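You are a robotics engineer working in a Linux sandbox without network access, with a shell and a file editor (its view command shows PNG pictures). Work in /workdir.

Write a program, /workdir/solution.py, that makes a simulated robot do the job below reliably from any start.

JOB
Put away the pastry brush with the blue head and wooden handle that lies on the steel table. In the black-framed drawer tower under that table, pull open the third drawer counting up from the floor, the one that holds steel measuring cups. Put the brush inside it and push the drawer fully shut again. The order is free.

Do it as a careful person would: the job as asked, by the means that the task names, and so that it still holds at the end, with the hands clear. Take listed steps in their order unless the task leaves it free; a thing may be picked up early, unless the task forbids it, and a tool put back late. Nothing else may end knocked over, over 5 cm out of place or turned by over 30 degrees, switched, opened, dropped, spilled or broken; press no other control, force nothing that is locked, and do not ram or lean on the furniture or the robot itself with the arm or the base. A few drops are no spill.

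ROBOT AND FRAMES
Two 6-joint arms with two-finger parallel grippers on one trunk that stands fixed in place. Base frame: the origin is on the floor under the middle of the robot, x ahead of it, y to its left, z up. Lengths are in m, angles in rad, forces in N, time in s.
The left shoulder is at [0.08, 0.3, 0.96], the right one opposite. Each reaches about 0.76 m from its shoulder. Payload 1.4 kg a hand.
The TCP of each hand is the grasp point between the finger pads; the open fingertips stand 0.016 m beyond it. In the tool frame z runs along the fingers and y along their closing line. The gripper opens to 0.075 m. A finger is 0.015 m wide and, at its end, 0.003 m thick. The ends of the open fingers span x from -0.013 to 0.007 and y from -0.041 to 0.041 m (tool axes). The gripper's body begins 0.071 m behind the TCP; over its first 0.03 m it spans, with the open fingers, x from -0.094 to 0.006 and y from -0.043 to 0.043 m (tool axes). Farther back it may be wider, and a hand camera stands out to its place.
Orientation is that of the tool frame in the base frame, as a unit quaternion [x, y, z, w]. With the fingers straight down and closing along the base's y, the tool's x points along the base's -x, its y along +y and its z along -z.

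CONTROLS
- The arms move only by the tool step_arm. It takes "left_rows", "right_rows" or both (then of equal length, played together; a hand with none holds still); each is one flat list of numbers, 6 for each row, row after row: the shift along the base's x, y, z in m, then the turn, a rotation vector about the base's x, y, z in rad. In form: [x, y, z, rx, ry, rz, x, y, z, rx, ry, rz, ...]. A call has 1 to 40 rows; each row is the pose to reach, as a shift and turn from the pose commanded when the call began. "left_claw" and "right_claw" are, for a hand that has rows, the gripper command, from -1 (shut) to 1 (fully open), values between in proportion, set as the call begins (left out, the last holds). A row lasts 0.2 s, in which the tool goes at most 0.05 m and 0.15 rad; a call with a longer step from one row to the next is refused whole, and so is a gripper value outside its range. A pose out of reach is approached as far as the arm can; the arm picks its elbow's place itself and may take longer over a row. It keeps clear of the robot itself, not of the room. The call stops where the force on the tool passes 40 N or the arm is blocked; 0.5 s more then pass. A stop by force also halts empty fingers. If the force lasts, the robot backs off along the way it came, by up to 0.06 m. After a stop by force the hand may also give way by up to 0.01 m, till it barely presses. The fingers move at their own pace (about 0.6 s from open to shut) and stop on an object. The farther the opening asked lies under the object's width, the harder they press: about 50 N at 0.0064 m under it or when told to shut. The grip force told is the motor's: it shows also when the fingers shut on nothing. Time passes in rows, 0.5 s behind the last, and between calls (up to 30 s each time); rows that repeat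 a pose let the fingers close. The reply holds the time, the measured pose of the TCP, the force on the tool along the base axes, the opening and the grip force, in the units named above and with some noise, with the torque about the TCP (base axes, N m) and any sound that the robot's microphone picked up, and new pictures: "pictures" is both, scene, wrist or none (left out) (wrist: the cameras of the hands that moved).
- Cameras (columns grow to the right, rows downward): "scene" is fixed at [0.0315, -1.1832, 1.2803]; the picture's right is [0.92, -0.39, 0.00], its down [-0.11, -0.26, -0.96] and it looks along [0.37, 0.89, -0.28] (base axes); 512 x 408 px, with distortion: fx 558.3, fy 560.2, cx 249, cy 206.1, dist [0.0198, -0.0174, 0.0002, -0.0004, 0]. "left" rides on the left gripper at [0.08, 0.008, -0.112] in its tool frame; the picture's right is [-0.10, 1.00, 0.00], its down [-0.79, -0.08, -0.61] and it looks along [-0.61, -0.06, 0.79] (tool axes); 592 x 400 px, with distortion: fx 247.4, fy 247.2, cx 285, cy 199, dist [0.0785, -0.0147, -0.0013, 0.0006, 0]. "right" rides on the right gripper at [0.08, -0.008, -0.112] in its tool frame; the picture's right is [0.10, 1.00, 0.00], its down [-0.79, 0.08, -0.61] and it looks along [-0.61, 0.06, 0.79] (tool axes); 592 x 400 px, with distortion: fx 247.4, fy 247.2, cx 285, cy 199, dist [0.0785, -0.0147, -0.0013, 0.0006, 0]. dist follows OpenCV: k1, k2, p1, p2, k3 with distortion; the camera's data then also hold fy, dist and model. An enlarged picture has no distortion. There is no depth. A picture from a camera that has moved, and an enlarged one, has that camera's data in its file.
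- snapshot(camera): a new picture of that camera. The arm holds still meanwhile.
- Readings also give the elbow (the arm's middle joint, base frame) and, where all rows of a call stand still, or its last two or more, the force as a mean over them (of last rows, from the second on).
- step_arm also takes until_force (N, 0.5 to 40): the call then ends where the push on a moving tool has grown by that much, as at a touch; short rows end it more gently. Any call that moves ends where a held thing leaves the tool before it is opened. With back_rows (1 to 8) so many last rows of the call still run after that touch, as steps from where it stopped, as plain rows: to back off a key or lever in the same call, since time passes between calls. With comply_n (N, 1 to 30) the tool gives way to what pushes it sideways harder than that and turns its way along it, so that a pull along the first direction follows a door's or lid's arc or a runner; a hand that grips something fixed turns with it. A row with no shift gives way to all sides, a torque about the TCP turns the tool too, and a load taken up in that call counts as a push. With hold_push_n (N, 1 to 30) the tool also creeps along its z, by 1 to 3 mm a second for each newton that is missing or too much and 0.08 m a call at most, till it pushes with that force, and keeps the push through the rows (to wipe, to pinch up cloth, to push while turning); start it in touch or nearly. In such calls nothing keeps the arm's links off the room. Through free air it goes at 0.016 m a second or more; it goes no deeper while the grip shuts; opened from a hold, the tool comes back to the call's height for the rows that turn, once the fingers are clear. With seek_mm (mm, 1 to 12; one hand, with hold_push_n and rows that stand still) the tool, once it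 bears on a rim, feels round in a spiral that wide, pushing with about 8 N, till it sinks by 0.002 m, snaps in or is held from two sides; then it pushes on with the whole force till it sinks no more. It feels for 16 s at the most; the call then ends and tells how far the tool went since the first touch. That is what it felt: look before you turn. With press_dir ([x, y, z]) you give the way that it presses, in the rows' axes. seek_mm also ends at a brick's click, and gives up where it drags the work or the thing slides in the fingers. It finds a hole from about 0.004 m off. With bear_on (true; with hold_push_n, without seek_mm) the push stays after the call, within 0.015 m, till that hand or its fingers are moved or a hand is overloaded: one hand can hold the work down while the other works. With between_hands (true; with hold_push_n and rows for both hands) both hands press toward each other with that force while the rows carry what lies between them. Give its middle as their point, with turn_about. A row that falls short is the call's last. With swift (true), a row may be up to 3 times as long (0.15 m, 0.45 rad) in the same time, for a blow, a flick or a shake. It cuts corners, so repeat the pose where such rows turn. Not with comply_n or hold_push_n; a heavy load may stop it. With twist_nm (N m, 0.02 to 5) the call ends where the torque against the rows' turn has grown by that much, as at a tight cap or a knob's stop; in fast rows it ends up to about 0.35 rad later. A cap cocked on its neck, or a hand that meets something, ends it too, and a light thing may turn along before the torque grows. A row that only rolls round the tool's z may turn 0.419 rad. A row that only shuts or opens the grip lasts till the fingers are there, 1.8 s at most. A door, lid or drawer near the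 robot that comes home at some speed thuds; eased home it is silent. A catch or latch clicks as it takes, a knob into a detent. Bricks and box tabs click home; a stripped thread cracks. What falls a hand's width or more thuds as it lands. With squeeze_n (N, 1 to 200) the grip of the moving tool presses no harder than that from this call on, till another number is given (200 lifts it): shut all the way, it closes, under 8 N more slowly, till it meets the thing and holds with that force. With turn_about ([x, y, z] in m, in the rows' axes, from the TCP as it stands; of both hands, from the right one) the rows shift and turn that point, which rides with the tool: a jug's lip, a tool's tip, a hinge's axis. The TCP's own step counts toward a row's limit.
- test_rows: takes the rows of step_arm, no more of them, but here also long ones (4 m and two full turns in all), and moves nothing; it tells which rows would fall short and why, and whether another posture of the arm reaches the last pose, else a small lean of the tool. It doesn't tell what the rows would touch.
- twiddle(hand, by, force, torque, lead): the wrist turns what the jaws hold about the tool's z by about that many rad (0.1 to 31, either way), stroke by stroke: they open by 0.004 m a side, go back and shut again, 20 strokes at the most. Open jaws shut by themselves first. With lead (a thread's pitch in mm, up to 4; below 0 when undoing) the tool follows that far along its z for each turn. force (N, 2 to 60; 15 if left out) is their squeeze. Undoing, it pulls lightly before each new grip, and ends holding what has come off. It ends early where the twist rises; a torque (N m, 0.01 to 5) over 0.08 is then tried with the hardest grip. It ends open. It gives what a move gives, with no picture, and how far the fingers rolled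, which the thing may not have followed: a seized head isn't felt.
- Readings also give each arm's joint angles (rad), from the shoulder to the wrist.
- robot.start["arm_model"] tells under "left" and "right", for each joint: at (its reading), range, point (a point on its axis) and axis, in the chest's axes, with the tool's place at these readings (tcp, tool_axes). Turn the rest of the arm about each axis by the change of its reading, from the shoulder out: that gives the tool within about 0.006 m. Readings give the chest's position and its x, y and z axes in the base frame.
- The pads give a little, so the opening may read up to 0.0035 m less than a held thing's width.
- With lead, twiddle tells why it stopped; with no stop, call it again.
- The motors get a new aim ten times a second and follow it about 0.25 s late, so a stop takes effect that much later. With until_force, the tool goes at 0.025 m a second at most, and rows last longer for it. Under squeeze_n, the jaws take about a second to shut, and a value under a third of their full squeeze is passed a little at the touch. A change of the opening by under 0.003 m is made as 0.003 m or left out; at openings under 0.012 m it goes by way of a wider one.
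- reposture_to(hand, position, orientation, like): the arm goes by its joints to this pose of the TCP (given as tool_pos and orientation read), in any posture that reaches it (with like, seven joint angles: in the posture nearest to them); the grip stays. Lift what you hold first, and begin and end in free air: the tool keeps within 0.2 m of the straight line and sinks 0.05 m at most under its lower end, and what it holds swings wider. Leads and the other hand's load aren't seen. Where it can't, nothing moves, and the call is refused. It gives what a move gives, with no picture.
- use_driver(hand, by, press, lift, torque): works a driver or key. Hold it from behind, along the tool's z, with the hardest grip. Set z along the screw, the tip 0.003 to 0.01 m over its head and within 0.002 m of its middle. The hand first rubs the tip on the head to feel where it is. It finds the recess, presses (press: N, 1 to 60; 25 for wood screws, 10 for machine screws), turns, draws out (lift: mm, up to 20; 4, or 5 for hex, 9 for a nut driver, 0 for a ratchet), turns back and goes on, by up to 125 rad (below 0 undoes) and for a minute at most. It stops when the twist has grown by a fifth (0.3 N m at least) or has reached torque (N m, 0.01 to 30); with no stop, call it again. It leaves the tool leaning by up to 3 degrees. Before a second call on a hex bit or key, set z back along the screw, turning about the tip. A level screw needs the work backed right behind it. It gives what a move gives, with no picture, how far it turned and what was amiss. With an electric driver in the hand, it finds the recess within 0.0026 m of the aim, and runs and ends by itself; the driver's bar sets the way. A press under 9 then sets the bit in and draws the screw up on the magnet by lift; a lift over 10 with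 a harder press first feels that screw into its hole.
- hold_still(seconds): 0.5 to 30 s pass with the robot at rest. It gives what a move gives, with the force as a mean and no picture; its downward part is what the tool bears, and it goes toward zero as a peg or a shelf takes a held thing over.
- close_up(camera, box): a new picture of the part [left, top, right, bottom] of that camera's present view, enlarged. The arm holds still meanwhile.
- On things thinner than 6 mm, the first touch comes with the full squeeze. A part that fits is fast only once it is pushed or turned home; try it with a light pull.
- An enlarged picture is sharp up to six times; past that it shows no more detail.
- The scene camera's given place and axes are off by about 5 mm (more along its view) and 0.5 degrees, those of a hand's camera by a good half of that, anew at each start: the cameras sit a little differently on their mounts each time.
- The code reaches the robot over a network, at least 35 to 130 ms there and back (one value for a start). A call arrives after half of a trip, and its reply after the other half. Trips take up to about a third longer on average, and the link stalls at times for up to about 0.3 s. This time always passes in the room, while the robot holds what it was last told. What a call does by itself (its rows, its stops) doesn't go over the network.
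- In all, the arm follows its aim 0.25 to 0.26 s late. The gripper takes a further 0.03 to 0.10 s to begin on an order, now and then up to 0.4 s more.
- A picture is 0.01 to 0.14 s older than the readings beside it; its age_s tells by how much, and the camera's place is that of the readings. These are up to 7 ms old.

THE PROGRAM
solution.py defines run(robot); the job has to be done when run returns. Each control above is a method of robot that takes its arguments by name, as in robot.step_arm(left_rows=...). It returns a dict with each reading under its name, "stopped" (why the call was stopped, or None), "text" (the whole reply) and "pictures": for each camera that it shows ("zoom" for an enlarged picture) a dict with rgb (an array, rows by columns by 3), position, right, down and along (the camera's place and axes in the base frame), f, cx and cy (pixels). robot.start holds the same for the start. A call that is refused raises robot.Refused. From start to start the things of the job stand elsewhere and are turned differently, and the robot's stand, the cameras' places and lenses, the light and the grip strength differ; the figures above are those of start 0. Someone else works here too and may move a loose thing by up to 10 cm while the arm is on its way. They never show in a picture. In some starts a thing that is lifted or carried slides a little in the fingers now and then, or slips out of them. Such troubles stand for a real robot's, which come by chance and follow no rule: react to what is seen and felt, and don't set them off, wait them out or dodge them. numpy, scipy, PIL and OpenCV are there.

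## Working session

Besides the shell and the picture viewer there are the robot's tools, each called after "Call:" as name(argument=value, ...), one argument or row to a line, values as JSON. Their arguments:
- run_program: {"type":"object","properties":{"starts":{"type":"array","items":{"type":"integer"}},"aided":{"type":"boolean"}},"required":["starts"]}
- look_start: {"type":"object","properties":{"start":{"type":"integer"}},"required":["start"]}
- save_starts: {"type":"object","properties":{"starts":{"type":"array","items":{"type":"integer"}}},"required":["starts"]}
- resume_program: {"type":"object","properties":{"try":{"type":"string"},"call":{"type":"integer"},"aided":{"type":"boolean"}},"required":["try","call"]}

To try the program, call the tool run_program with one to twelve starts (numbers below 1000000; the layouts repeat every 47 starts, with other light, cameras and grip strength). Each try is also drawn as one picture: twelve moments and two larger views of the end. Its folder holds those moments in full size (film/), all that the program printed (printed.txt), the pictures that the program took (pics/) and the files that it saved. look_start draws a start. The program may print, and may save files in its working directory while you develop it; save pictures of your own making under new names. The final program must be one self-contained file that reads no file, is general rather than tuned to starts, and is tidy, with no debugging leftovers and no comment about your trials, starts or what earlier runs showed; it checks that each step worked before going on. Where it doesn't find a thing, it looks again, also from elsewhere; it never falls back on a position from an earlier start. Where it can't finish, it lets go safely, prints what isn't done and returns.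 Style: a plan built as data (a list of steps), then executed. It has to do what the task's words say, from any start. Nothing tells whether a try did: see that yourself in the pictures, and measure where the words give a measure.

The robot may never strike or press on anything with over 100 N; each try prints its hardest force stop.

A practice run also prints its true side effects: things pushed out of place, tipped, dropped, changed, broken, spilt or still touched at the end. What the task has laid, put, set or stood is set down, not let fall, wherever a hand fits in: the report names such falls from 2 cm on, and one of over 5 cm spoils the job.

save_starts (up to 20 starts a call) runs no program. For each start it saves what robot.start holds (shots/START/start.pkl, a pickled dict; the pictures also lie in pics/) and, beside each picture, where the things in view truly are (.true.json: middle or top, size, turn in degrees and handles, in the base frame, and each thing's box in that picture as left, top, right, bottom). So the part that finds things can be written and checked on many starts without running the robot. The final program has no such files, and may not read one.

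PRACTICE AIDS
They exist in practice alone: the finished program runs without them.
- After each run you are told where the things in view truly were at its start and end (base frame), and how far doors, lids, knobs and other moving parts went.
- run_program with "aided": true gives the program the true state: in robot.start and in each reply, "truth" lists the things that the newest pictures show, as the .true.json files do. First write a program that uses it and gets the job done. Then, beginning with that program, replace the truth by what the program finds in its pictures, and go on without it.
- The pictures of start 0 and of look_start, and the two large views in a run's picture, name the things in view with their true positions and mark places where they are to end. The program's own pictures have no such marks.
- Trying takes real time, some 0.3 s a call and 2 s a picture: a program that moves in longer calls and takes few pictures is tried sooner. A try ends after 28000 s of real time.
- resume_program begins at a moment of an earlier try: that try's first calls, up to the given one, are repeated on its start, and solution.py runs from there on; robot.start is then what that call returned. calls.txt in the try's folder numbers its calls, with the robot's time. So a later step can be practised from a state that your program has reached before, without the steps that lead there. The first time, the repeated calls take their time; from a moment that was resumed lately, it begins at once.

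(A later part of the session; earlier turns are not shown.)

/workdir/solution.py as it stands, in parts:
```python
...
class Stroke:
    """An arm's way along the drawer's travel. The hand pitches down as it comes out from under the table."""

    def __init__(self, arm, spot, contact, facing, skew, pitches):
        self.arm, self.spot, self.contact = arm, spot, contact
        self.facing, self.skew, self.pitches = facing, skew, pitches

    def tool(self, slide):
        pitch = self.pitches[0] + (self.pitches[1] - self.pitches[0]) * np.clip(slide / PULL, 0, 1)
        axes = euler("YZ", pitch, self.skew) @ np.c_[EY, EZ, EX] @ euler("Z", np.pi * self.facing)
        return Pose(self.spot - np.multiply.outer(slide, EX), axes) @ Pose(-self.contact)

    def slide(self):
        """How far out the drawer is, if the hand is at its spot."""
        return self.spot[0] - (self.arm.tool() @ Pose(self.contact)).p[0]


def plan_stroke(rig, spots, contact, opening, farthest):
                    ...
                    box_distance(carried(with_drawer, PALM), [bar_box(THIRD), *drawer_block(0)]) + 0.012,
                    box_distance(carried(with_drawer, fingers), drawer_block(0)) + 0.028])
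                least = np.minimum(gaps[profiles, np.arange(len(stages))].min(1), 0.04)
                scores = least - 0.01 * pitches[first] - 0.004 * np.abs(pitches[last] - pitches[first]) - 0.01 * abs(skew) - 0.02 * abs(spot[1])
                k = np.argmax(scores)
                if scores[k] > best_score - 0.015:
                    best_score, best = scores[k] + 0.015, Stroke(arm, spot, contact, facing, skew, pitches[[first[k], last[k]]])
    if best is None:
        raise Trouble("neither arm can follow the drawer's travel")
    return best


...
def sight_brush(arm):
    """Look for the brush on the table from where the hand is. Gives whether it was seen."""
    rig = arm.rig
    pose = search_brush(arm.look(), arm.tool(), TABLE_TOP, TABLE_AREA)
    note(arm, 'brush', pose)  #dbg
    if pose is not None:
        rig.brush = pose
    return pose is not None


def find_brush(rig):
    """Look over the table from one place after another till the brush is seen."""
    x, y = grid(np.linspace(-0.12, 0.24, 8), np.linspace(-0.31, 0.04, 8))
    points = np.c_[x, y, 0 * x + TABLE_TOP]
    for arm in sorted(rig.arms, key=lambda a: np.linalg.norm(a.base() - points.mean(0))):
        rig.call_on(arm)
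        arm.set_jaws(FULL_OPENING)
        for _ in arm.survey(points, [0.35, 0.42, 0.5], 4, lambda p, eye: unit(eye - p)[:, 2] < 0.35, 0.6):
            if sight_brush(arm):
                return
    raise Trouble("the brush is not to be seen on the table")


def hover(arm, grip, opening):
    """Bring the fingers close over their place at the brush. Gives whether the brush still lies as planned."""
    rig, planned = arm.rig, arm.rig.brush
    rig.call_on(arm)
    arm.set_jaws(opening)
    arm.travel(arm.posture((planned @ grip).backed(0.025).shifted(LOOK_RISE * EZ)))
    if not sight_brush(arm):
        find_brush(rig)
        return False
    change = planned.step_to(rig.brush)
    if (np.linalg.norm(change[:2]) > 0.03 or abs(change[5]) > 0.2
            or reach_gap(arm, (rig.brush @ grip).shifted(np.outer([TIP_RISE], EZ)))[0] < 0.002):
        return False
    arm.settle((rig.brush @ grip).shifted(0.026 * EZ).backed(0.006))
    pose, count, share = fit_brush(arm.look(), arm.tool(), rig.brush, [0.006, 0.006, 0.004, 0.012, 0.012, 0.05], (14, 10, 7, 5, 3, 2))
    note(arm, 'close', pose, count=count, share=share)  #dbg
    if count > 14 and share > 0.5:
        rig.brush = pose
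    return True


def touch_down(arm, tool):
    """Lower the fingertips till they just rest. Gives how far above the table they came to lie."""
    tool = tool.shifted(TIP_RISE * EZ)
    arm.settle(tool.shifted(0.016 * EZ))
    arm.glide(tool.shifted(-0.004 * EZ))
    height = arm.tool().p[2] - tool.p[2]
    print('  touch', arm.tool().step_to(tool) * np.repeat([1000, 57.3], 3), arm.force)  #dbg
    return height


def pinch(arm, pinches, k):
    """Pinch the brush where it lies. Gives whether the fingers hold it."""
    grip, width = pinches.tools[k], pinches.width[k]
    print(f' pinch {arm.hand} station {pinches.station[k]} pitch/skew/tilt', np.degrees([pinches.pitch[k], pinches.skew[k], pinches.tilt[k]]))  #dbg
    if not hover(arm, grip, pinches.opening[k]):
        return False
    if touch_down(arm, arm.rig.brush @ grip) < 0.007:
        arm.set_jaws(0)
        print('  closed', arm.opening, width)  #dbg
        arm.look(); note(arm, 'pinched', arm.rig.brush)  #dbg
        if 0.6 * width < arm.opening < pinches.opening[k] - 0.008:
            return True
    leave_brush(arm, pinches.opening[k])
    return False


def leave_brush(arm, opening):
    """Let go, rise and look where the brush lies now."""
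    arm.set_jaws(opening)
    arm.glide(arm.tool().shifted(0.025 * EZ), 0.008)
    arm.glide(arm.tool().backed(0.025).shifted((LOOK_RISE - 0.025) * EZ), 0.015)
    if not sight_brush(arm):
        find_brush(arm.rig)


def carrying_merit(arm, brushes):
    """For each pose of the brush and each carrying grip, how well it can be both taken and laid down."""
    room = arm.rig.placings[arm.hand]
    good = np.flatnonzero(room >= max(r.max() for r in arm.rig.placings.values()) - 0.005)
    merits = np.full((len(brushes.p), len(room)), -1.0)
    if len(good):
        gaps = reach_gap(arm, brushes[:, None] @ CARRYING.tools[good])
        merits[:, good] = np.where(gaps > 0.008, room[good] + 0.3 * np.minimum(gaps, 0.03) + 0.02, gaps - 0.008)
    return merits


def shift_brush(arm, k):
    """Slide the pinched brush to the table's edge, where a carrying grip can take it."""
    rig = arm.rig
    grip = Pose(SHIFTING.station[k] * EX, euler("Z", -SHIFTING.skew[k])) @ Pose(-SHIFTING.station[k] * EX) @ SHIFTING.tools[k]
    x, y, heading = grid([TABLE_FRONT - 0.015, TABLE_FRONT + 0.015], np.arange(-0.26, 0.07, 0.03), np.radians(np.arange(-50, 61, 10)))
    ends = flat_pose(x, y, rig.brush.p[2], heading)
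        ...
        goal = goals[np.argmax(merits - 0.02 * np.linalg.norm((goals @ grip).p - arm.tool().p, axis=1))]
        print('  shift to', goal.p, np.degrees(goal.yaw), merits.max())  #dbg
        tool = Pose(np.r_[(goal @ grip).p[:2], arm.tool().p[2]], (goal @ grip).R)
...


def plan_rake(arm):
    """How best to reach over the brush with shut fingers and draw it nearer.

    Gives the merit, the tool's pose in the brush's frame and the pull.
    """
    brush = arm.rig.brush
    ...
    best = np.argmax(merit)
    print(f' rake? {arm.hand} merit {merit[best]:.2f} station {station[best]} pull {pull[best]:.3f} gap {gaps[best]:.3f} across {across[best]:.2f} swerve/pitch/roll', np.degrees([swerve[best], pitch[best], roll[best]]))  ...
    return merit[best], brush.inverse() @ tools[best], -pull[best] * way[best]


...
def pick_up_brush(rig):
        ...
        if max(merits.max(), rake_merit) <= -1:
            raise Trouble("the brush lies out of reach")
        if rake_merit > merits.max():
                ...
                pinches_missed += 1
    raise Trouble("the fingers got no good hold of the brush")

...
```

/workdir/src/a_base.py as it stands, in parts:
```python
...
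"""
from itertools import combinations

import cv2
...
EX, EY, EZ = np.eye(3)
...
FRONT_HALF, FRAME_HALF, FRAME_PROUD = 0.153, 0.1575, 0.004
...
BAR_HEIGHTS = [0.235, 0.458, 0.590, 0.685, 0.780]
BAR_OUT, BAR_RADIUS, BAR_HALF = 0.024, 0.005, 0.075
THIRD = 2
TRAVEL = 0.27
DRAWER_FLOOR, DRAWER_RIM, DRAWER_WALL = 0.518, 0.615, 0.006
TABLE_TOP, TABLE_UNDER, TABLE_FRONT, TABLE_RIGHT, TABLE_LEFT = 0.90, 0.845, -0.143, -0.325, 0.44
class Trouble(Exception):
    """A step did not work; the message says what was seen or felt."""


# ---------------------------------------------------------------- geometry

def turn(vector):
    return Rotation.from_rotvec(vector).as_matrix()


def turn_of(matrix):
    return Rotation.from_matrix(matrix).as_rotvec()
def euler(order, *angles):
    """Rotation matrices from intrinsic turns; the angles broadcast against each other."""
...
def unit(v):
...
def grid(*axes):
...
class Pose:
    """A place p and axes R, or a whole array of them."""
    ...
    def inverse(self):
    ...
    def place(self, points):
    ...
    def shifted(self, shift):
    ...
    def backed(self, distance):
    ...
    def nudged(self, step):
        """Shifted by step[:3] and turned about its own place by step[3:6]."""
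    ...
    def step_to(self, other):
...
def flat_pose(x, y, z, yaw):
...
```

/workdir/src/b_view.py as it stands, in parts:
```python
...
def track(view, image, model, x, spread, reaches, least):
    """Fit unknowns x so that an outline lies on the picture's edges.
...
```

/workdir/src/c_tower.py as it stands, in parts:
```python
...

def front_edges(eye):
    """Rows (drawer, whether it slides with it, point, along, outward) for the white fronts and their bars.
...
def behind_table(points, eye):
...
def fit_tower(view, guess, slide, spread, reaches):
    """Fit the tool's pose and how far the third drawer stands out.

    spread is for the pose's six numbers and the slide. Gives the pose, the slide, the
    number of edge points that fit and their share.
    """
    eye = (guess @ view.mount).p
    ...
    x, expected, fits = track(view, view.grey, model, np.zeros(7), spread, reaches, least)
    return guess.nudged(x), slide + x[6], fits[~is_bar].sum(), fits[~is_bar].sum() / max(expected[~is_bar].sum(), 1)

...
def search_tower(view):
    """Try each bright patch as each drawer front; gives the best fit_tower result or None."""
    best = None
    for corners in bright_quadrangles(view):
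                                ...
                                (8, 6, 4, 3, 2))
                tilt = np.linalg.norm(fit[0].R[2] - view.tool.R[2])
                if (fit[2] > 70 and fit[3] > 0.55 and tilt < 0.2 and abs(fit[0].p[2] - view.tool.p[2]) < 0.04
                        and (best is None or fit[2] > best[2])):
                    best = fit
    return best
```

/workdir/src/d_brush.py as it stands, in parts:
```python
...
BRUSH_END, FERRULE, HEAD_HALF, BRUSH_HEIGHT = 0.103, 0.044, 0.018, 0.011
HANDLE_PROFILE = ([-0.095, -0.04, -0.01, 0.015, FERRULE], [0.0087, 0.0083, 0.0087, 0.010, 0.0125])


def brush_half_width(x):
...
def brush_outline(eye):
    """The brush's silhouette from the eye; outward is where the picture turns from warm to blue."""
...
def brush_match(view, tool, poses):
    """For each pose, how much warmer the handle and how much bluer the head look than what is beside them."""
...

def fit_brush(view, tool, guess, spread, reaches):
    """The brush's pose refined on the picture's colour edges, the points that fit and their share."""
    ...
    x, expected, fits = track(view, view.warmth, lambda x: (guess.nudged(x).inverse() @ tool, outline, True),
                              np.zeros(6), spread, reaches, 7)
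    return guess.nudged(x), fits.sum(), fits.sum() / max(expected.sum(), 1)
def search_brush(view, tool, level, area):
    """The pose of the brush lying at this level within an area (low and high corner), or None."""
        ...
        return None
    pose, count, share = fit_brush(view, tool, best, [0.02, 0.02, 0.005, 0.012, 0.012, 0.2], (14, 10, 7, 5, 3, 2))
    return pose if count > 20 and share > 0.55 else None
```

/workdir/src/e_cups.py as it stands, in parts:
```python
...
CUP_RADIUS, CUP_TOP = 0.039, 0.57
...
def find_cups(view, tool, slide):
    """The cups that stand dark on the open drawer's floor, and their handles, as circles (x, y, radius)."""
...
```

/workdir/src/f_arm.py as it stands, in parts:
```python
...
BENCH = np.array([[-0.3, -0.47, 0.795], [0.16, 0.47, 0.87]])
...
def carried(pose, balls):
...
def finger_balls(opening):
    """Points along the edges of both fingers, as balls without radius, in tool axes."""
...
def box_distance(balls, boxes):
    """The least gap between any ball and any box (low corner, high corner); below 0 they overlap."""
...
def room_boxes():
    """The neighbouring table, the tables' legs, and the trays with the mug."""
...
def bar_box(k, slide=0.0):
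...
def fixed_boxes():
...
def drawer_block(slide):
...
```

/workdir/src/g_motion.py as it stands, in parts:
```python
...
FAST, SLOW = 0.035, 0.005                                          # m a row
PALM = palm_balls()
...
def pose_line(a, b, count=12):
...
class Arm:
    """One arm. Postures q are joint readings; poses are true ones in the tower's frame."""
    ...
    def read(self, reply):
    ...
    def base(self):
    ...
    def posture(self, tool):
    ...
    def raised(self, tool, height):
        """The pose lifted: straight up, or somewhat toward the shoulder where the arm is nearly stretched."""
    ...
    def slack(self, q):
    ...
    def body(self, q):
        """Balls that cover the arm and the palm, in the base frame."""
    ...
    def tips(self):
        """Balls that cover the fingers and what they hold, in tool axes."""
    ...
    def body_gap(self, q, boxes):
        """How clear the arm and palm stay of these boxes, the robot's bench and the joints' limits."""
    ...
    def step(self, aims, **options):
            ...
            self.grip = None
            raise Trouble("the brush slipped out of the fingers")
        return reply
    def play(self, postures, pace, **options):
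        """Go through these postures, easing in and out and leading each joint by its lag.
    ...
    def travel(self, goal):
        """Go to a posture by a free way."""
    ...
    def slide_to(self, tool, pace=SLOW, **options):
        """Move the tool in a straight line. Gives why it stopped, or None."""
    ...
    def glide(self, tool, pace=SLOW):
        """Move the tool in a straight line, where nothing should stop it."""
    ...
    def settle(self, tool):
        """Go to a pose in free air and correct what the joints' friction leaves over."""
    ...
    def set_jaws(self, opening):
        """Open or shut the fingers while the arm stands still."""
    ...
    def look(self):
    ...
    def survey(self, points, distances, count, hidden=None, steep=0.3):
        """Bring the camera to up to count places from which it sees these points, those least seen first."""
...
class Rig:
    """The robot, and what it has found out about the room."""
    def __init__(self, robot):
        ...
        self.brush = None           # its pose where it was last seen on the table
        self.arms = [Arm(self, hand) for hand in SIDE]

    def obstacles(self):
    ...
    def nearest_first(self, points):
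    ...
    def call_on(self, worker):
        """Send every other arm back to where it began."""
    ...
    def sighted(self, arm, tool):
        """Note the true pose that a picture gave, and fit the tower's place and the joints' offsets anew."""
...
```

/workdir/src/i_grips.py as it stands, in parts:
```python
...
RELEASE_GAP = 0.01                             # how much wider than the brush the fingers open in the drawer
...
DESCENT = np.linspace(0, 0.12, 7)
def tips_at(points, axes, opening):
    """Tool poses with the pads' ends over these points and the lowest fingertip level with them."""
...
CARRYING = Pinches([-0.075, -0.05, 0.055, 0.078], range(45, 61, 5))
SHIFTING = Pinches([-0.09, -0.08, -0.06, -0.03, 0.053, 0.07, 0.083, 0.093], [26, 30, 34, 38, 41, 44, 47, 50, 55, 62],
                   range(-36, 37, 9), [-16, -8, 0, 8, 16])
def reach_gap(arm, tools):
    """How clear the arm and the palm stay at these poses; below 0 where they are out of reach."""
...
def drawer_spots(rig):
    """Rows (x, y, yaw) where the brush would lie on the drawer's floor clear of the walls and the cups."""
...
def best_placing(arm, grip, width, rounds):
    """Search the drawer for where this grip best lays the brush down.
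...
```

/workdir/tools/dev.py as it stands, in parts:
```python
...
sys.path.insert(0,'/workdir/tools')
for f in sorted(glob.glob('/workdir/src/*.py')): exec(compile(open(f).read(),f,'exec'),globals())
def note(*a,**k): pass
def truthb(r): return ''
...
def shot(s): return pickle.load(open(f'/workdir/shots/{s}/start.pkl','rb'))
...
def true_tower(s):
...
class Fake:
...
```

```bash
cd /workdir && cat > src/h_drawer.py <<'E'


# ---------------------------------------------------------------- working the drawer

PULL, OPEN_ENOUGH, SHUT_ENOUGH = 0.278, 0.24, 0.005
BAR_OPENING = 0.032
BAR_IN_TOOL, TIPS_IN_TOOL = np.array([-0.002, 0, 0.005]), np.array([0, 0, 0.018])
BAR_SPOTS = np.array([[-BAR_OUT, y, BAR_HEIGHTS[THIRD]] for y in (-0.05, -0.03, 0, 0.03, 0.05)])
FRONT_SPOTS = np.array([[0, y, z] for y in (-0.115, 0.115) for z in (0.565, 0.59)])


class Stroke:
    """An arm's way along the drawer's travel. The hand pitches down as it comes out from under the table."""

    def __init__(self, arm, spot, contact, facing, skew, pitches):
        self.arm, self.spot, self.contact = arm, spot, contact
        self.facing, self.skew, self.pitches = facing, skew, pitches

    def tool(self, slide, off=0):
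        """The tool's pose at the drawer when that is so far out; with off = 1, drawn back from it."""
        share = np.clip(slide / PULL, 0, 1)
        pitch = self.pitches[0] + (self.pitches[1] - self.pitches[0]) * share
        axes = euler("YZ", pitch, self.skew) @ np.c_[EY, EZ, EX] @ euler("Z", np.pi * self.facing)
        contact = self.contact + np.multiply.outer(off * (0.06 - 0.03 * share), EZ)
        return Pose(self.spot - np.multiply.outer(slide, EX), axes) @ Pose(-contact)

    def slide(self):
        """How far out the drawer is, if the hand is at its spot."""
        return self.spot[0] - (self.arm.tool() @ Pose(self.contact)).p[0]


def plan_stroke(rig, spots, contact, opening, first, last):
    """The stroke between two slides that keeps clearest of the table, the tower, the bench and the joints' limits."""
    slides, offs = np.r_[first, np.linspace(first, last, 7), last], np.r_[1, np.zeros(7), 1]
    pitches = np.radians(np.arange(10, 76, 5))
    inner, outer = grid(np.arange(len(pitches)), np.arange(len(pitches)))
    profiles = np.rint(inner[:, None] + np.outer(outer - inner, np.clip(slides / PULL, 0, 1))).astype(int)
    awkward = 0.01 * pitches[inner] + 0.004 * np.abs(pitches[outer] - pitches[inner])
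    fingers = finger_balls(opening)
    fingers = fingers[fingers[:, 2] < -0.008]
    best, best_score = None, -0.007
    for arm, spot, facing, skew in product(rig.arms, spots, (0, 1), np.radians(np.arange(-45, 46, 9))):
        tools = Stroke(arm, spot, contact, facing, skew, [pitches[:, None]] * 2).tool(slides, offs)
        q = arm.posture(tools)
        if (arm.slack(q) > 0.02).any(0).all():
            with_drawer = tools.shifted(np.outer(slides, EX))
            gaps = np.minimum.reduce([
                arm.body_gap(q, fixed_boxes()), box_distance(carried(tools, fingers), fixed_boxes()) + 0.012,
                box_distance(carried(with_drawer, PALM), [bar_box(THIRD), *drawer_block(0)]) + 0.012,
                box_distance(carried(with_drawer, fingers), drawer_block(0)) + 0.028])
            least = np.minimum(gaps[profiles, np.arange(len(slides))].min(1), 0.04)
            scores = least - awkward - 0.01 * abs(skew) - 0.02 * abs(spot[1])
            k = np.argmax(scores)
            if scores[k] > best_score:
                best, best_score = Stroke(arm, spot, contact, facing, skew, pitches[[inner[k], outer[k]]]), scores[k]
                rig.dbg = least[k]  #dbg
    if best is None:
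        raise Trouble("neither arm can follow the drawer's travel")
    print('stroke', best.arm.hand, best.spot, best.facing, np.degrees(best.skew), np.degrees(best.pitches), round(rig.dbg, 3))  #dbg
    return best


def sight_tower(arm, slide_doubt=1e-4):
    """Look at the tower from where the hand is, and note how far the third drawer stands out.

    Gives the pose in which the tower appears to this hand, or None.
    """
    view, rig = arm.look(), arm.rig
    guesses = [(rig.slide, 1), (rig.slide, 2)]
    if slide_doubt > 0.005:
        guesses += [(slide, 1) for slide in np.arange(0, PULL, 0.02)]
    fits = []
    for slide, scale in guesses:
        fits.append(fit_tower(view, arm.tool(), slide, np.r_[[0.01 * scale] * 3, [0.04] * 3, slide_doubt],
                              [20, 14] * (scale - 1) + [14, 10, 8, 6, 4, 3, 2]))
        if fits[-1].share > 0.78:
            break
    else:
        fits += search_tower(view) if rig.slide == 0 else []
    fit = max(fits, key=lambda fit: fit.share * min(fit.count, 60))
    print('  sight', arm.hand, len(fits), fit.count, round(fit.share, 2), round(fit.slide, 4), arm.tool().step_to(fit.tool) * np.repeat([1000, 57.3], 3))  #dbg
    note(arm, 'tower', None, fit=(fit.tool.p, fit.tool.R), fslide=fit.slide, count=fit.count, share=fit.share)  #dbg
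    if fit.count < 30 or fit.share < 0.7:
        return None
    rig.sighted(arm, fit.tool)
    if slide_doubt > 0.001:
        rig.slide = max(fit.slide, 0)
    return arm.tool() @ fit.tool.inverse()


def find_tower(rig):
    """Find the tower from where the hands are, then see it from near by with each, to learn their joints' offsets."""
    for roll, arm in product((0, 0.6, -0.6), rig.arms):
        if roll and rig.sightings:
            break
        if roll:
            arm.play([arm.home + [0, 0, 0, 0, 0, roll]], FAST)
        for fit in search_tower(arm.look() if roll else arm.view):
            rig.sighted(arm, fit.tool)
    if not rig.sightings:
        raise Trouble("no drawer tower is to be seen")
    points = front_edges(np.array([-0.3, 0, 0.8]))[:, 2:5]
    points = points[points[:, 2] > 0.28][::4]

    def hidden(points, eye):
        return behind_table(points, eye) | (unit(points - eye)[:, 0] < 0.45)

    for arm in rig.arms:
        seen = 0
        for _ in arm.survey(points, [0.28, 0.34, 0.4], 4, hidden):
            seen += sight_tower(arm) is not None
            if seen == 2:
                break
    if len(rig.sightings) < 3:
        raise Trouble("the tower is not to be made out from near by")


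def look_into_drawer(rig):
    """Look down at the third drawer from one place after another. Yields each view with the tool's true pose."""
    x, y = grid(np.linspace(0.02, 0.2, 5), np.linspace(-0.13, 0.13, 6))
    points = np.c_[x - max(rig.slide, OPEN_ENOUGH), y, 0 * x + 0.54]
    for arm in rig.nearest_first(points):
        for _ in arm.survey(points, [0.26, 0.32, 0.38], 2, steep=0.6):
            tower = sight_tower(arm, 0.01)
            if tower is not None:
                yield arm.view, tower.inverse() @ arm.tool()


def open_drawer(rig):
    stroke = plan_stroke(rig, BAR_SPOTS, BAR_IN_TOOL, BAR_OPENING, rig.slide, PULL)
    arm = stroke.arm
    rig.call_on(arm)
    arm.set_jaws(BAR_OPENING)
    arm.travel(arm.posture(stroke.tool(rig.slide, 1)))
    tower = sight_tower(arm)
    if tower is None:
        raise Trouble("the drawer's bar is not to be made out from close by")
    grip = tower @ stroke.tool(rig.slide)
    arm.settle(grip.backed(0.025))
    try:
        arm.glide(grip)
        print(' at', arm.tool().step_to(grip) * 1000, arm.force)  #dbg
        arm.set_jaws(0)
        print(' gripped', arm.opening, arm.tool().step_to(grip) * 1000, arm.force)  #dbg
        if not 0.006 < arm.opening < 0.014:
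            raise Trouble("the fingers missed the bar")
        before = stroke.slide()
        arm.play(arm.posture(tower @ stroke.tool(np.linspace(rig.slide, PULL, 27)[1:])), 0.014)
        rig.slide += stroke.slide() - before
        print(' pulled', rig.slide, arm.opening, arm.force)  #dbg
    finally:
        arm.set_jaws(0.024)
        arm.slide_to(arm.tool().backed(0.035), 0.01)


def shut_drawer(rig):
    """Push the drawer with shut fingers till it stops, and look whether it is flush."""
    stroke = plan_stroke(rig, FRONT_SPOTS, TIPS_IN_TOOL, 0, rig.slide, 0)
    arm = stroke.arm
    rig.call_on(arm)
    arm.set_jaws(0.002)
    arm.travel(arm.posture(stroke.tool(rig.slide + 0.012, 1)))
    stopped = arm.play(arm.posture(stroke.tool(np.linspace(rig.slide + 0.01, 0.02, 25))), 0.012)
    tower = Pose(np.zeros(3))
    for beyond in (0.015, 0.015, 0.025):
        if not stopped:
            felt = arm.slide_to(tower @ stroke.tool(-beyond), 0.004, until_force=15)
        rig.slide = max(stroke.slide(), 0)
        print(' home', stroke.slide(), arm.force, stopped or (felt or '')[:70])  #dbg
        arm.glide(stroke.tool(rig.slide + 0.005, 1), 0.012)
        tower = sight_tower(arm, 0.01)
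        if tower is None or stopped:
            raise Trouble(stopped or "the drawer's front is not to be made out")
        if rig.slide < SHUT_ENOUGH and (felt or beyond > 0.02):
            return
        arm.glide(tower @ stroke.tool(rig.slide + 0.015), 0.01)
    raise Trouble(f"the drawer still stands out by {rig.slide:.3f} m")
E
cat > src/j_fetch.py <<'E'


# ---------------------------------------------------------------- getting hold of the brush

TABLE_AREA = np.array([[TABLE_FRONT - 0.05, TABLE_RIGHT - 0.1], [0.45, 0.3]])
TIP_RISE = 0.003          # the fingertips meet the table this far above the fitted brush's underside
LOOK_RISE = 0.085


def sight_brush(arm):
    """Look for the brush on the table from where the hand is. Gives whether it was seen."""
    pose = search_brush(arm.look(), arm.tool(), TABLE_TOP, TABLE_AREA)
    note(arm, 'brush', pose)  #dbg
    if pose is not None:
        arm.rig.brush = pose
    return pose is not None


def find_brush(rig):
    """Look over the table from one place after another till the brush is seen."""
    x, y = grid(np.linspace(-0.12, 0.24, 8), np.linspace(-0.31, 0.04, 8))
    points = np.c_[x, y, 0 * x + TABLE_TOP]
    for arm in rig.nearest_first(points):
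        for _ in arm.survey(points, [0.35, 0.42, 0.5], 4, lambda p, eye: unit(eye - p)[:, 2] < 0.35, 0.6):
            if sight_brush(arm):
                return
    raise Trouble("the brush is not to be seen on the table")


def leave_brush(arm):
    """Let go, rise and look where the brush lies now."""
    if arm.grip is not None:
        arm.grip = None
        arm.set_jaws(arm.opening + 0.02)
    low = arm.tool()
    arm.slide_to(arm.raised(low, 0.025), 0.008)
    arm.slide_to(arm.raised(low, LOOK_RISE), 0.015)
    if not sight_brush(arm):
        find_brush(arm.rig)


def hover(arm, grip, opening):
    """Bring the fingers close over their place at the brush. Gives whether the brush still lies as planned."""
    rig, planned = arm.rig, arm.rig.brush
    rig.call_on(arm)
    arm.set_jaws(opening)
    arm.travel(arm.posture(arm.raised(planned @ grip, LOOK_RISE)))
    if not sight_brush(arm):
        find_brush(rig)
        return False
    change = planned.step_to(rig.brush)
    reachable = reach_gap(arm, (rig.brush @ grip).shifted([TIP_RISE * EZ]))[0] > 0
    if np.linalg.norm(change[:2]) > 0.03 or abs(change[5]) > 0.2 or not reachable:
        return False
    arm.settle(arm.raised(rig.brush @ grip, 0.032))
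    pose, count, share = fit_brush(arm.look(), arm.tool(), rig.brush, [0.006, 0.006, 0.004, 0.012, 0.012, 0.05])
    note(arm, 'close', pose, count=count, share=share)  #dbg
    print('  close', count, round(share, 2), brush_match(arm.view, arm.tool(), rig.brush), rig.brush.step_to(pose) * np.repeat([1000, 57.3], 3))  #dbg
    if count > 14 and share > 0.5:
        rig.brush = pose
    elif brush_match(arm.view, arm.tool(), rig.brush) < 0.1:
        leave_brush(arm)
        return False
    return True


def touch_down(arm, tool):
    """Lower the fingertips till they just rest. Gives how far above the table they came to lie."""
    tool = tool.shifted(TIP_RISE * EZ)
    arm.settle(arm.raised(tool, 0.016))
    arm.slide_to(tool.shifted(-0.004 * EZ))
    print('  touch', arm.tool().step_to(tool) * np.repeat([1000, 57.3], 3), arm.force, 'elbow', arm.q[2])  #dbg
    return arm.tool().p[2] - tool.p[2]


def pinch(arm, pinches, k):
    """Pinch the brush where it lies. Gives whether the fingers hold it."""
    grip, opening = pinches.tools[k], pinches.opening[k]
    print(f' pinch {arm.hand} station {pinches.station[k]} pitch/skew/tilt', np.degrees([pinches.pitch[k], pinches.skew[k], pinches.tilt[k]]))  #dbg
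    if not hover(arm, grip, opening):
        return False
    if touch_down(arm, arm.rig.brush @ grip) < 0.007:
        arm.set_jaws(0)
        print('  closed', arm.opening, pinches.width[k])  #dbg
        if 0.6 * pinches.width[k] < arm.opening < opening - 0.008:
            squared = Pose(pinches.station[k] * EX)
            squared = squared @ Pose(np.zeros(3), euler("Z", -pinches.skew[k])) @ squared.inverse()
            arm.grip = squared @ arm.rig.brush.inverse() @ arm.tool()
            arm.rig.taken_at = arm.tool()
            return True
        arm.set_jaws(opening)
    leave_brush(arm)
    return False


def carrying_merit(arm, brushes):
    """For each pose of the brush and each carrying grip, how well it can be both taken and laid down."""
    room = arm.rig.room[arm.hand]
    good = np.flatnonzero(room >= max(r.max() for r in arm.rig.room.values()) - 0.005)
    merits = np.full((len(brushes.p), len(room)), -1.0)
    if len(good):
        gaps = reach_gap(arm, brushes[:, None] @ CARRYING.tools[good])
        merits[:, good] = np.where(gaps > 0.008, room[good] + 0.3 * np.minimum(gaps, 0.03) + 0.02, gaps - 0.008)
    return merits


def shift_brush(arm, head_first):
    """Move the pinched brush low over the table to its edge, where a carrying grip can take it."""
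    rig, start = arm.rig, arm.tool()
    x, y, heading = grid([TABLE_FRONT - 0.012, TABLE_FRONT + 0.015], np.arange(-0.26, 0.07, 0.03),
                         np.radians(np.arange(-50, 61, 10)))
    near_ends = flat_pose(x, y, rig.brush.p[2], heading)
    goals = near_ends @ Pose(0.09 * EX, euler("Z", np.pi * head_first))
    tools = goals @ arm.grip
    tools = tools.shifted(np.outer(start.p[2] - tools.p[:, 2], EZ))
    merits = np.max([carrying_merit(a, goals).max(1) + 0.003 * (a is arm) for a in rig.arms], 0)
    merits -= 0.02 * np.linalg.norm(tools.p - start.p, axis=1)
    merits[goals.p[:, 0] < TABLE_FRONT + 0.045] = -np.inf
    least = min(0.01, arm.body_gap(arm.q, rig.obstacles()) - 0.004)
    for k in np.argsort(-merits)[:np.isfinite(merits).sum()]:
        way = pose_line(start, tools[k])
        if (reach_gap(arm, way).min() > least
                and box_distance(carried(way[3:], arm.tips()), room_boxes()).min() > 0.012):
            print('  shift to', goals[k].p, np.degrees(goals[k].yaw), merits[k])  #dbg
            arm.glide(arm.raised(start, 0.01))
            arm.glide(arm.raised(tools[k], 0.01), 0.012)
            arm.glide(tools[k])
            break
    leave_brush(arm)


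def plan_shift(rig):
    """The best pinch for moving the brush on the table: its merit, the arm and its number."""
    gaps = np.array([reach_gap(arm, rig.brush @ SHIFTING.tools) for arm in rig.arms])
    merits = (1 + 10 * np.minimum(gaps, 0.02) - 0.8 * np.abs(SHIFTING.skew) - 1.5 * np.abs(SHIFTING.tilt)
              - 12 * np.maximum(np.abs(SHIFTING.station) - 0.08, 0))
    merits[gaps < 0.004] = -np.inf
    i, k = np.unravel_index(np.argmax(merits), merits.shape)
    return merits[i, k], rig.arms[i], k


def plan_rake(arm):
    """How best to reach over the brush with shut fingers and draw it nearer.

    Gives the merit, the arm, the tool's pose in the brush's frame and the pull.
    """
    brush = arm.rig.brush
    station, swerve, pitch, roll = grid([-0.078, -0.06, -0.03, 0, 0.03, 0.06, 0.078], np.radians(range(-30, 31, 10)),
                                        np.radians(range(25, 60, 3)), np.radians(range(-90, 91, 15)))
    met = brush.place(np.outer(station, EX))
    away = met - arm.base()
    heading = np.arctan2(away[:, 1], away[:, 0]) + swerve
    way = np.c_[np.cos(heading), np.sin(heading), 0 * heading]
    across = np.abs(np.sin(heading - brush.yaw))
    beyond = (brush_half_width(station) + 0.012 - 0.006 * across) / np.maximum(across, 0.3) + 0.004
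    tools = tips_at(met + beyond[:, None] * way, euler("ZYZ", heading, np.pi / 2 + pitch, roll), 0)
    slope = pitch - 0.31 * np.abs(np.sin(roll))
    margins = [(np.minimum(met[:, 0] - 0.025, brush.p[0] - 0.05) - TABLE_FRONT, way[:, 0]),
               (np.minimum(met[:, 1] - 0.05, brush.p[1] - 0.06) - TABLE_RIGHT, way[:, 1]),
               (0.06 - met[:, 1], -way[:, 1])]
    pull = np.minimum(np.min([margin / np.maximum(speed, 0.05) for margin, speed in margins], 0), 0.09)
    gaps = reach_gap(arm, tools)
    merit = (np.minimum(slope, 0.5) * across + 1.2 * np.abs(station) + 2 * pull + 3 * np.minimum(gaps, 0.02)
             + 0.7 - np.linalg.norm(away, axis=1))
    merit[(gaps < 0.005) | (pull < 0.03) | (across < 0.5) | (slope < 0.17)] = -np.inf
    best = np.argmax(merit)
    print(f' rake? {arm.hand} merit {merit[best]:.2f} station {station[best]} pull {pull[best]:.3f} gap {gaps[best]:.3f} across {across[best]:.2f} swerve/pitch/roll', np.degrees([swerve[best], pitch[best], roll[best]]))  #dbg
    return merit[best], arm, brush.inverse() @ tools[best], -pull[best] * way[best]


def rake_brush(arm, grip, pull):
    if hover(arm, grip, 0.002):
        tool = arm.rig.brush @ grip
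        height = touch_down(arm, tool)
        tool = tool.shifted((TIP_RISE + max(height - 0.008, -0.002)) * EZ)
        arm.play(arm.posture(pose_line(tool, tool.shifted(pull)))[1:], 0.008)
        print('  raked', arm.tool().step_to(tool.shifted(pull)) * 1000, arm.force)  #dbg
        leave_brush(arm)


def bring_nearer(rig, failures):
    """Shift or rake the brush toward the table's edge. Gives whether that could be begun as planned."""
    shift_merit, arm, k = plan_shift(rig)
    rake_merit, *rake = max(map(plan_rake, rig.arms), key=lambda plan: plan[0])
    print(' shift merit', shift_merit)  #dbg
    if max(shift_merit, rake_merit) == -np.inf:
        raise Trouble("the brush lies out of reach")
    if rake_merit > shift_merit - 0.15 * failures:
        rake_brush(*rake)
    elif pinch(arm, SHIFTING, k):
        shift_brush(arm, SHIFTING.station[k] > 0)
    else:
        return False
    return True


def put_back(rig):
    """If a hand still holds the brush, lay it down on the table where it was taken."""
    for arm in rig.arms:
        if arm.grip is not None:
            if arm.tool().p[2] > rig.taken_at.p[2] + 0.02 or arm.tool().p[2] < TABLE_UNDER:
                arm.travel(arm.posture(arm.raised(rig.taken_at, 0.06)))
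                arm.slide_to(rig.taken_at)
            leave_brush(arm)


def pick_up_brush(rig):
    """Take the brush with a grip that can lay it down in the drawer, bringing it nearer first where needed."""
    put_back(rig)
    find_brush(rig)
    failures = 0
    for _ in range(14):
        print('brush', rig.brush.p, np.degrees(rig.brush.yaw), truthb(rig))  #dbg
        merits = np.array([carrying_merit(arm, rig.brush[None])[0] for arm in rig.arms])
        i, k = np.unravel_index(np.argmax(merits), merits.shape)
        try:
            if merits[i, k] <= 0:
                failures = 0 if bring_nearer(rig, failures) else failures + 1
            elif pinch(rig.arms[i], CARRYING, k):
                rig.arms[i].glide(rig.arms[i].raised(rig.taken_at, 0.06), 0.008)
                return
        except Slip as slip:
            print("The brush slipped out of the fingers; looking for it again.")
            slip.arm.set_jaws(0.04)
            leave_brush(slip.arm)
    raise Trouble("the fingers got no good hold of the brush")
E
cat > src/k_place.py <<'E'


# ---------------------------------------------------------------- laying it in the drawer

def inspect_drawer(rig):
    """See that the drawer is open and holds the cups, and work out how much room each grip has beside them."""
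    for view, tool in look_into_drawer(rig):
        if rig.slide < OPEN_ENOUGH:
            raise Trouble(f"the drawer is only {rig.slide:.2f} m out")
        rig.cups = find_cups(view, tool, rig.slide)
        print('cups', (rig.cups + [rig.slide, 0, 0])[::5].ravel())  #dbg
        rig.spots = drawer_spots(rig) if len(rig.cups) else []
        if len(rig.spots):
            for arm in rig.arms:
                rig.room[arm.hand] = np.array([best_placing(arm, CARRYING.tools[k], width, 6)[0]
                                               for k, width in enumerate(CARRYING.width)])
            print({h: np.round(r * 1000).astype(int).tolist() for h, r in rig.room.items()})  #dbg
            return
    raise Trouble("no measuring cups with room beside them are to be seen")


def measure_grip(arm):
    """Fit how the brush sits between the fingers in the last picture. Gives how far its ends have moved."""
    before, view, hand = arm.grip, arm.view, Pose(np.zeros(3))
    pivot, along = grid(np.radians(range(-40, 41, 2)), np.linspace(-0.03, 0.03, 13))
    grips = Pose(before.p + np.outer(along, EX), euler("Y", pivot) @ before.R)
    guess = grips[np.argmax(brush_match(view, hand, grips.inverse()) - 0.05 * np.abs(pivot) - np.abs(along))]
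    outline = brush_outline((guess @ view.mount).p)
    x, expected, fits = track(view, view.warmth, lambda x: (guess.nudged(x), outline, True), np.zeros(6),
                              [0.006, 0.002, 0.002, 0.02, 0.06, 0.02], BRUSH_REACHES, 7)
    print('  grip', fits.sum(), expected.sum(), before.step_to(guess.nudged(x)) * np.repeat([1000, 57.3], 3), arm.opening, truthb(arm.rig))  #dbg
    note(arm, 'held', arm.tool() @ guess.nudged(x).inverse(), count=fits.sum(), share=fits.sum() / max(expected.sum(), 1))  #dbg
    if fits.sum() > max(18, 0.5 * expected.sum()):
        arm.grip = guess.nudged(x)
    ends = np.outer([-BRUSH_END, BRUSH_END], EX)
    return np.linalg.norm(before.inverse().place(ends) - arm.grip.inverse().place(ends), axis=1).max()


def lay_brush(rig):
    arm = next(arm for arm in rig.arms if arm.grip is not None)
    arm.look()
    measure_grip(arm)
    for _ in range(4):
        room, tool, up = best_placing(arm, arm.grip, arm.opening, 24)
        print('place', round(room, 4), (tool @ arm.grip.inverse()).p + [rig.slide, 0, 0], Rotation.from_matrix((tool @ arm.grip.inverse()).R).as_euler('ZYX', True), up)  #dbg
        if room < 0:
            raise Trouble("there is no room for the hand as it holds the brush")
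        arm.travel(arm.posture(tool.shifted(DESCENT[-1] * up)))
        tower = sight_tower(arm)
        if measure_grip(arm) < 0.005 and tower is not None:
            break
    tool = tool if tower is None else tower @ tool
    arm.settle(tool.shifted(DESCENT[-1] * up))
    try:
        arm.glide(tool.shifted(0.07 * up), 0.008)
        arm.settle(tool.shifted(0.06 * up))
        arm.glide(tool.shifted(-0.002 * up))
        print('  down', arm.tool().step_to(tool) * np.repeat([1000, 57.3], 3), arm.force, arm.opening)  #dbg
        arm.look(); note(arm, 'down', arm.tool() @ arm.grip.inverse(), plan=(tool.p, tool.R)); print('   ', truthb(rig))  #dbg
        if arm.tool().p[2] > tool.p[2] + 0.015:
            raise Trouble("the hand came to rest above the drawer's floor")
        arm.grip = None
        arm.set_jaws(arm.opening + RELEASE_GAP)
    finally:
        arm.slide_to(tool.shifted((DESCENT[-1] + 0.01) * up), 0.012)


def check_brush(rig):
    """See that the brush lies in the drawer, low enough for it to shut."""
    if all(arm.grip is None for arm in rig.arms):
        for view, tool in look_into_drawer(rig):
            area = np.array([[-rig.slide, -FRONT_HALF], [0.05, FRONT_HALF]])
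            for level in (DRAWER_FLOOR, (DRAWER_FLOOR + CUP_TOP) / 2, CUP_TOP):
                pose = search_brush(view, tool, level, area)
                if pose is not None:
                    print('  inside', level, pose.p + [rig.slide, 0, 0], np.degrees(pose.yaw), truthb(rig))  #dbg
                    return
    raise Trouble("the brush is not to be seen in the drawer")
E
cat > src/l_plan.py <<'E'


# ---------------------------------------------------------------- the job

def clear_hands(rig):
    rig.call_on(None)


Step = namedtuple("Step", "name action after_trouble")

PLAN = [
    Step("find the drawer tower", find_tower, find_tower),
    Step("pull the third drawer open", open_drawer, open_drawer),
    Step("find room beside the measuring cups", inspect_drawer, open_drawer),
    Step("pick up the brush", pick_up_brush, check_brush),
    Step("lay the brush in the drawer", lay_brush, check_brush),
    Step("see that the brush lies inside", check_brush, pick_up_brush),
    Step("push the drawer shut", shut_drawer, shut_drawer),
    Step("take the hands away", clear_hands, clear_hands),
]
MOST_TROUBLES = 8


def attempt(rig, name, action):
    """Carry out one step. Gives whether it worked."""
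    print('==', name, len(rig.robot.log))  #dbg
    try:
        action(rig)
    except (Trouble, rig.robot.Refused) as trouble:
        print(f"Could not {name}: {trouble}.")
        return False
    return True


def give_up(rig, undone):
    """Leave things safe, and tell what is not done."""
    attempt(rig, "put the brush back on the table", put_back)
    if rig.slide > SHUT_ENOUGH and attempt(rig, "push the drawer shut", shut_drawer):
        undone = [step for step in undone if step.action is not shut_drawer]
    if attempt(rig, "take the hands away", clear_hands):
        undone = undone[:-1]
    print("Not done:", "; ".join(step.name for step in undone) or "nothing")


def run(robot):
    rig = Rig(robot)
    actions = [step.action for step in PLAN]
    at, troubles = 0, 0
    while at < len(PLAN):
        step = PLAN[at]
        if attempt(rig, step.name, step.action):
            at += 1
            continue
        troubles += 1
        if troubles == MOST_TROUBLES:
            return give_up(rig, PLAN[at:])
        at = actions.index(step.after_trouble)
    print("The brush is in the third drawer, and the drawer is shut.")
E
python - <<'E'
def sub(f,a,b):
    s=open('/workdir/src/'+f).read(); assert s.count(a)>=1,(f,a); open('/workdir/src/'+f,'w').write(s.replace(a,b))
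sub('a_base.py',"from itertools import combinations\n","from collections import namedtuple\nfrom itertools import combinations, product\n")
sub('a_base.py','''the message says what was seen or felt."""
''','''the message says what was seen or felt."""


class Slip(Trouble):
    """The brush left this arm's fingers."""

    def __init__(self, arm):
        super().__init__("the brush slipped out of the fingers")
        self.arm = arm
''')
sub('a_base.py',"TRAVEL = 0.27\n","")
sub('g_motion.py','raise Trouble("the brush slipped out of the fingers")','raise Slip(self)')
sub('g_motion.py','''        self.arms = [Arm(self''','''        self.taken_at = None        # the tool's pose where it last pinched the brush
        self.arms = [Arm(self''')
sub('c_tower.py','''def front_edges(eye):''','''# The tool's true pose, how far the third drawer stands out, and the number and share of edge points that fit.
TowerFit = namedtuple("TowerFit", "tool slide count share")


def front_edges(eye):''')
sub('c_tower.py','''    """Fit the tool's pose and how far the third drawer stands out.

    spread is for the pose's six numbers and the slide. Gives the pose, the slide, the
    number of edge points that fit and their share.
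    """''','''    """Refine a guess of the tool's pose and the drawer's slide; spread is for those seven numbers."""''')
sub('c_tower.py','''    return guess.nudged(x), slide + x[6], fits[~is_bar].sum(), fits[~is_bar].sum() / max(expected[~is_bar].sum(), 1)''','''    count = fits[~is_bar].sum()
    return TowerFit(guess.nudged(x), slide + x[6], count, count / max(expected[~is_bar].sum(), 1))''')
sub('c_tower.py','''gives the best fit_tower result or None."""
    best = None''','''gives a list of the best fit, if there is one."""
    fits = []''')
sub('c_tower.py','''                tilt = np.linalg.norm(fit[0].R[2] - view.tool.R[2])
                if (fit[2] > 70 and fit[3] > 0.55 and tilt < 0.2 and abs(fit[0].p[2] - view.tool.p[2]) < 0.04
                        and (best is None or fit[2] > best[2])):
                    best = fit
    return best''','''                tilt, rise = np.linalg.norm(fit.tool.R[2] - view.tool.R[2]), fit.tool.p[2] - view.tool.p[2]
                if fit.count > 70 and fit.share > 0.55 and tilt < 0.2 and abs(rise) < 0.04:
                    fits.append(fit)
    return sorted(fits, key=lambda fit: fit.count)[-1:]''')
sub('d_brush.py','def fit_brush(view, tool, guess, spread, reaches):','def fit_brush(view, tool, guess, spread):')
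sub('d_brush.py','np.zeros(6), spread, reaches, 7)','np.zeros(6), spread, BRUSH_REACHES, 7)')
sub('d_brush.py',', [0.02, 0.02, 0.005, 0.012, 0.012, 0.2], (14, 10, 7, 5, 3, 2))',', [0.02, 0.02, 0.005, 0.012, 0.012, 0.2])')
sub('d_brush.py','''0.010, 0.0125])
''','''0.010, 0.0125])
BRUSH_REACHES = (14, 10, 7, 5, 3, 2)   # pixels
''')
E
cd tools; cat > t_stroke.py <<'E'
from dev import *
rig=Rig(Fake(shot(0)))
for tw in sorted({tuple(np.r_[true_tower(s).p[:2],true_tower(s).yaw].round(3)) for s in range(37)})+[(0.784,0.238,np.pi/4),(0.573,0.0,0),(0.773,0.086,0)]:
    rig.tower=flat_pose(tw[0],tw[1],0,tw[2]); print(np.array(tw)); t0=time.time()
    try: plan_stroke(rig,BAR_SPOTS,BAR_IN_TOOL,BAR_OPENING,0,PULL); plan_stroke(rig,FRONT_SPOTS,TIPS_IN_TOOL,0,0.27,0)
    except Trouble as e: print(e)
print(time.time()-t0)
E
python t_stroke.py
```

```text
[ 0.623 -0.114  0.   ]
stroke right [-0.024  0.     0.59 ] 1 0.0 [25. 70.] 0.033
stroke right [ 0.    -0.115  0.59 ] 1 0.0 [20. 70.] 0.035
[ 0.623 -0.014  0.   ]
stroke right [-0.024 -0.05   0.59 ] 1 0.0 [30. 70.] 0.033
stroke left [0.    0.115 0.59 ] 0 0.0 [25. 65.] 0.033
[0.623 0.036 0.   ]
stroke left [-0.024  0.03   0.59 ] 0 0.0 [30. 70.] 0.033
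stroke left [0.    0.115 0.59 ] 0 0.0 [20. 65.] 0.035
[0.623 0.086 0.   ]
stroke left [-0.024  0.     0.59 ] 0 0.0 [30. 70.] 0.033
stroke left [0.    0.115 0.59 ] 0 0.0 [20. 65.] 0.035
[0.623 0.136 0.   ]
stroke left [-0.024  0.     0.59 ] 0 0.0 [25. 70.] 0.033
stroke left [0.    0.115 0.59 ] 0 0.0 [25. 65.] 0.033
[ 0.673 -0.064  0.   ]
stroke right [-0.024 -0.05   0.59 ] 1 0.0 [30. 55.] 0.033
stroke right [ 0.    -0.115  0.59 ] 0 0.0 [20. 55.] 0.035
[0.673 0.036 0.   ]
stroke left [-0.024  0.05   0.59 ] 0 -9.0 [30. 60.] 0.034
stroke left [0.    0.115 0.59 ] 1 0.0 [20. 55.] 0.035
[0.673 0.086 0.   ]
stroke left [-0.024  0.05   0.59 ] 0 -9.0 [25. 60.] 0.036
stroke left [0.    0.115 0.59 ] 1 0.0 [20. 55.] 0.035
[0.723 0.086 0.   ]
stroke left [-0.024  0.05   0.59 ] 1 0.0 [30. 50.] 0.035
stroke left [0.    0.115 0.59 ] 1 0.0 [25. 45.] 0.033
[ 0.784 -0.238 -0.785]
stroke right [-0.024 -0.05   0.59 ] 0 27.0 [25. 10.] 0.006
stroke right [ 0.    -0.115  0.59 ] 1 18.0 [20. 20.] 0.003
[0.784 0.238 0.785]
stroke left [-0.024  0.05   0.59 ] 0 -45.0 [40. 40.] 0.014
stroke left [0.    0.115 0.59 ] 0 -27.0 [25. 25.] 0.028
[0.573 0.    0.   ]
stroke right [-0.024 -0.05   0.59 ] 1 -18.0 [35. 75.] 0.021
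stroke right [ 0.    -0.115  0.59 ] 1 0.0 [20. 75.] 0.035
[0.773 0.086 0.   ]
neither arm can follow the drawer's travel
0.09415268898010254
```

```bash
cd /workdir/tools; cat > t_stroke2.py <<'E'
from dev import *
rig=Rig(Fake(shot(25))); rig.tower=true_tower(25)
print([a.base() for a in rig.arms])
for args in [(BAR_SPOTS,BAR_IN_TOOL,BAR_OPENING,0,PULL),(FRONT_SPOTS,TIPS_IN_TOOL,0,0.27,0)]:
    s=plan_stroke(rig,*args); a=s.arm
    for sl in np.linspace(0,0.278,5):
        t=s.tool(sl); q=a.posture(t); B=carried(rig.tower.inverse(),a.body(q))
        print(round(sl,2),q,a.slack(q).round(3),np.array([box_distance(B,[b]) for b in fixed_boxes()]),box_distance(a.body(q),[BENCH]).round(3))
E
python t_stroke2.py; ls ../shots/25/pics; python - <<'E'
import cv2
ims=[cv2.imread(f'/workdir/shots/25/pics/{n}') for n in sorted(__import__('os').listdir('/workdir/shots/25/pics')) if n.endswith('.png')]
import numpy as np
cv2.imwrite('/workdir/view/a.png',np.hstack([cv2.resize(i,(int(i.shape[1]*400/i.shape[0]),400)) for i in ims]))
E
```

```text
[array([-0.892, -0.132,  0.96 ]), array([-0.468, -0.556,  0.96 ])]
stroke right [-0.024 -0.05   0.59 ] 0 27.0 [25. 10.] 0.006
0.0 [ 0.094  1.974  0.635 -0.627  0.339  1.923] 0.024 [0.065 0.107 0.041 0.387 0.266 0.314 0.03  0.048 0.106 0.08  0.34  0.135 0.03  0.217] 0.02
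0.07 [ 0.216  1.853  1.026 -0.938  0.472  1.921] 0.122 [0.099 0.147 0.083 0.4   0.294 0.36  0.103 0.113 0.166 0.138 0.352 0.17  0.103 0.271] 0.032
0.14 [ 0.358  1.829  1.212 -1.134  0.626  1.915] 0.144 [0.146 0.193 0.112 0.424 0.335 0.398 0.175 0.178 0.22  0.202 0.376 0.218 0.175 0.318] 0.031
0.21 [ 0.521  1.842  1.3   -1.263  0.799  1.906] 0.154 [0.2   0.243 0.161 0.458 0.368 0.444 0.248 0.244 0.277 0.268 0.41  0.274 0.248 0.371] 0.023
0.28 [ 0.697  1.873  1.313 -1.331  0.986  1.89 ] 0.17 [0.254 0.296 0.223 0.5   0.41  0.497 0.32  0.311 0.339 0.335 0.451 0.334 0.32  0.43 ] 0.011
stroke right [ 0.    -0.115  0.59 ] 1 18.0 [20. 20.] 0.003
0.0 [ 0.186  1.98   0.577 -0.581  0.599 -1.222] 0.009 [0.087 0.137 0.003 0.435 0.261 0.313 0.063 0.06  0.115 0.111 0.354 0.149 0.064 0.228] 0.017
0.07 [ 0.306  1.805  1.007 -0.798  0.708 -1.16 ] 0.117 [0.12  0.177 0.027 0.437 0.278 0.344 0.133 0.125 0.167 0.171 0.374 0.192 0.133 0.264] 0.035
0.14 [ 0.443  1.726  1.22  -0.873  0.83  -1.073] 0.17 [0.167 0.219 0.092 0.45  0.31  0.382 0.202 0.191 0.222 0.237 0.404 0.245 0.203 0.311] 0.041
0.21 [ 0.595  1.676  1.34  -0.843  0.96  -0.946] 0.2 [0.22  0.266 0.161 0.472 0.346 0.428 0.272 0.257 0.282 0.302 0.444 0.305 0.272 0.365] 0.042
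0.28 [ 0.756  1.639  1.38  -0.678  1.085 -0.75 ] 0.21 [0.272 0.312 0.23  0.502 0.388 0.48  0.341 0.324 0.345 0.367 0.49  0.368 0.341 0.424] 0.042
000_left.json
000_left.png
000_left.true.json
000_right.json
000_right.png
000_right.true.json
000_scene.json
000_scene.png
000_scene.true.json
```

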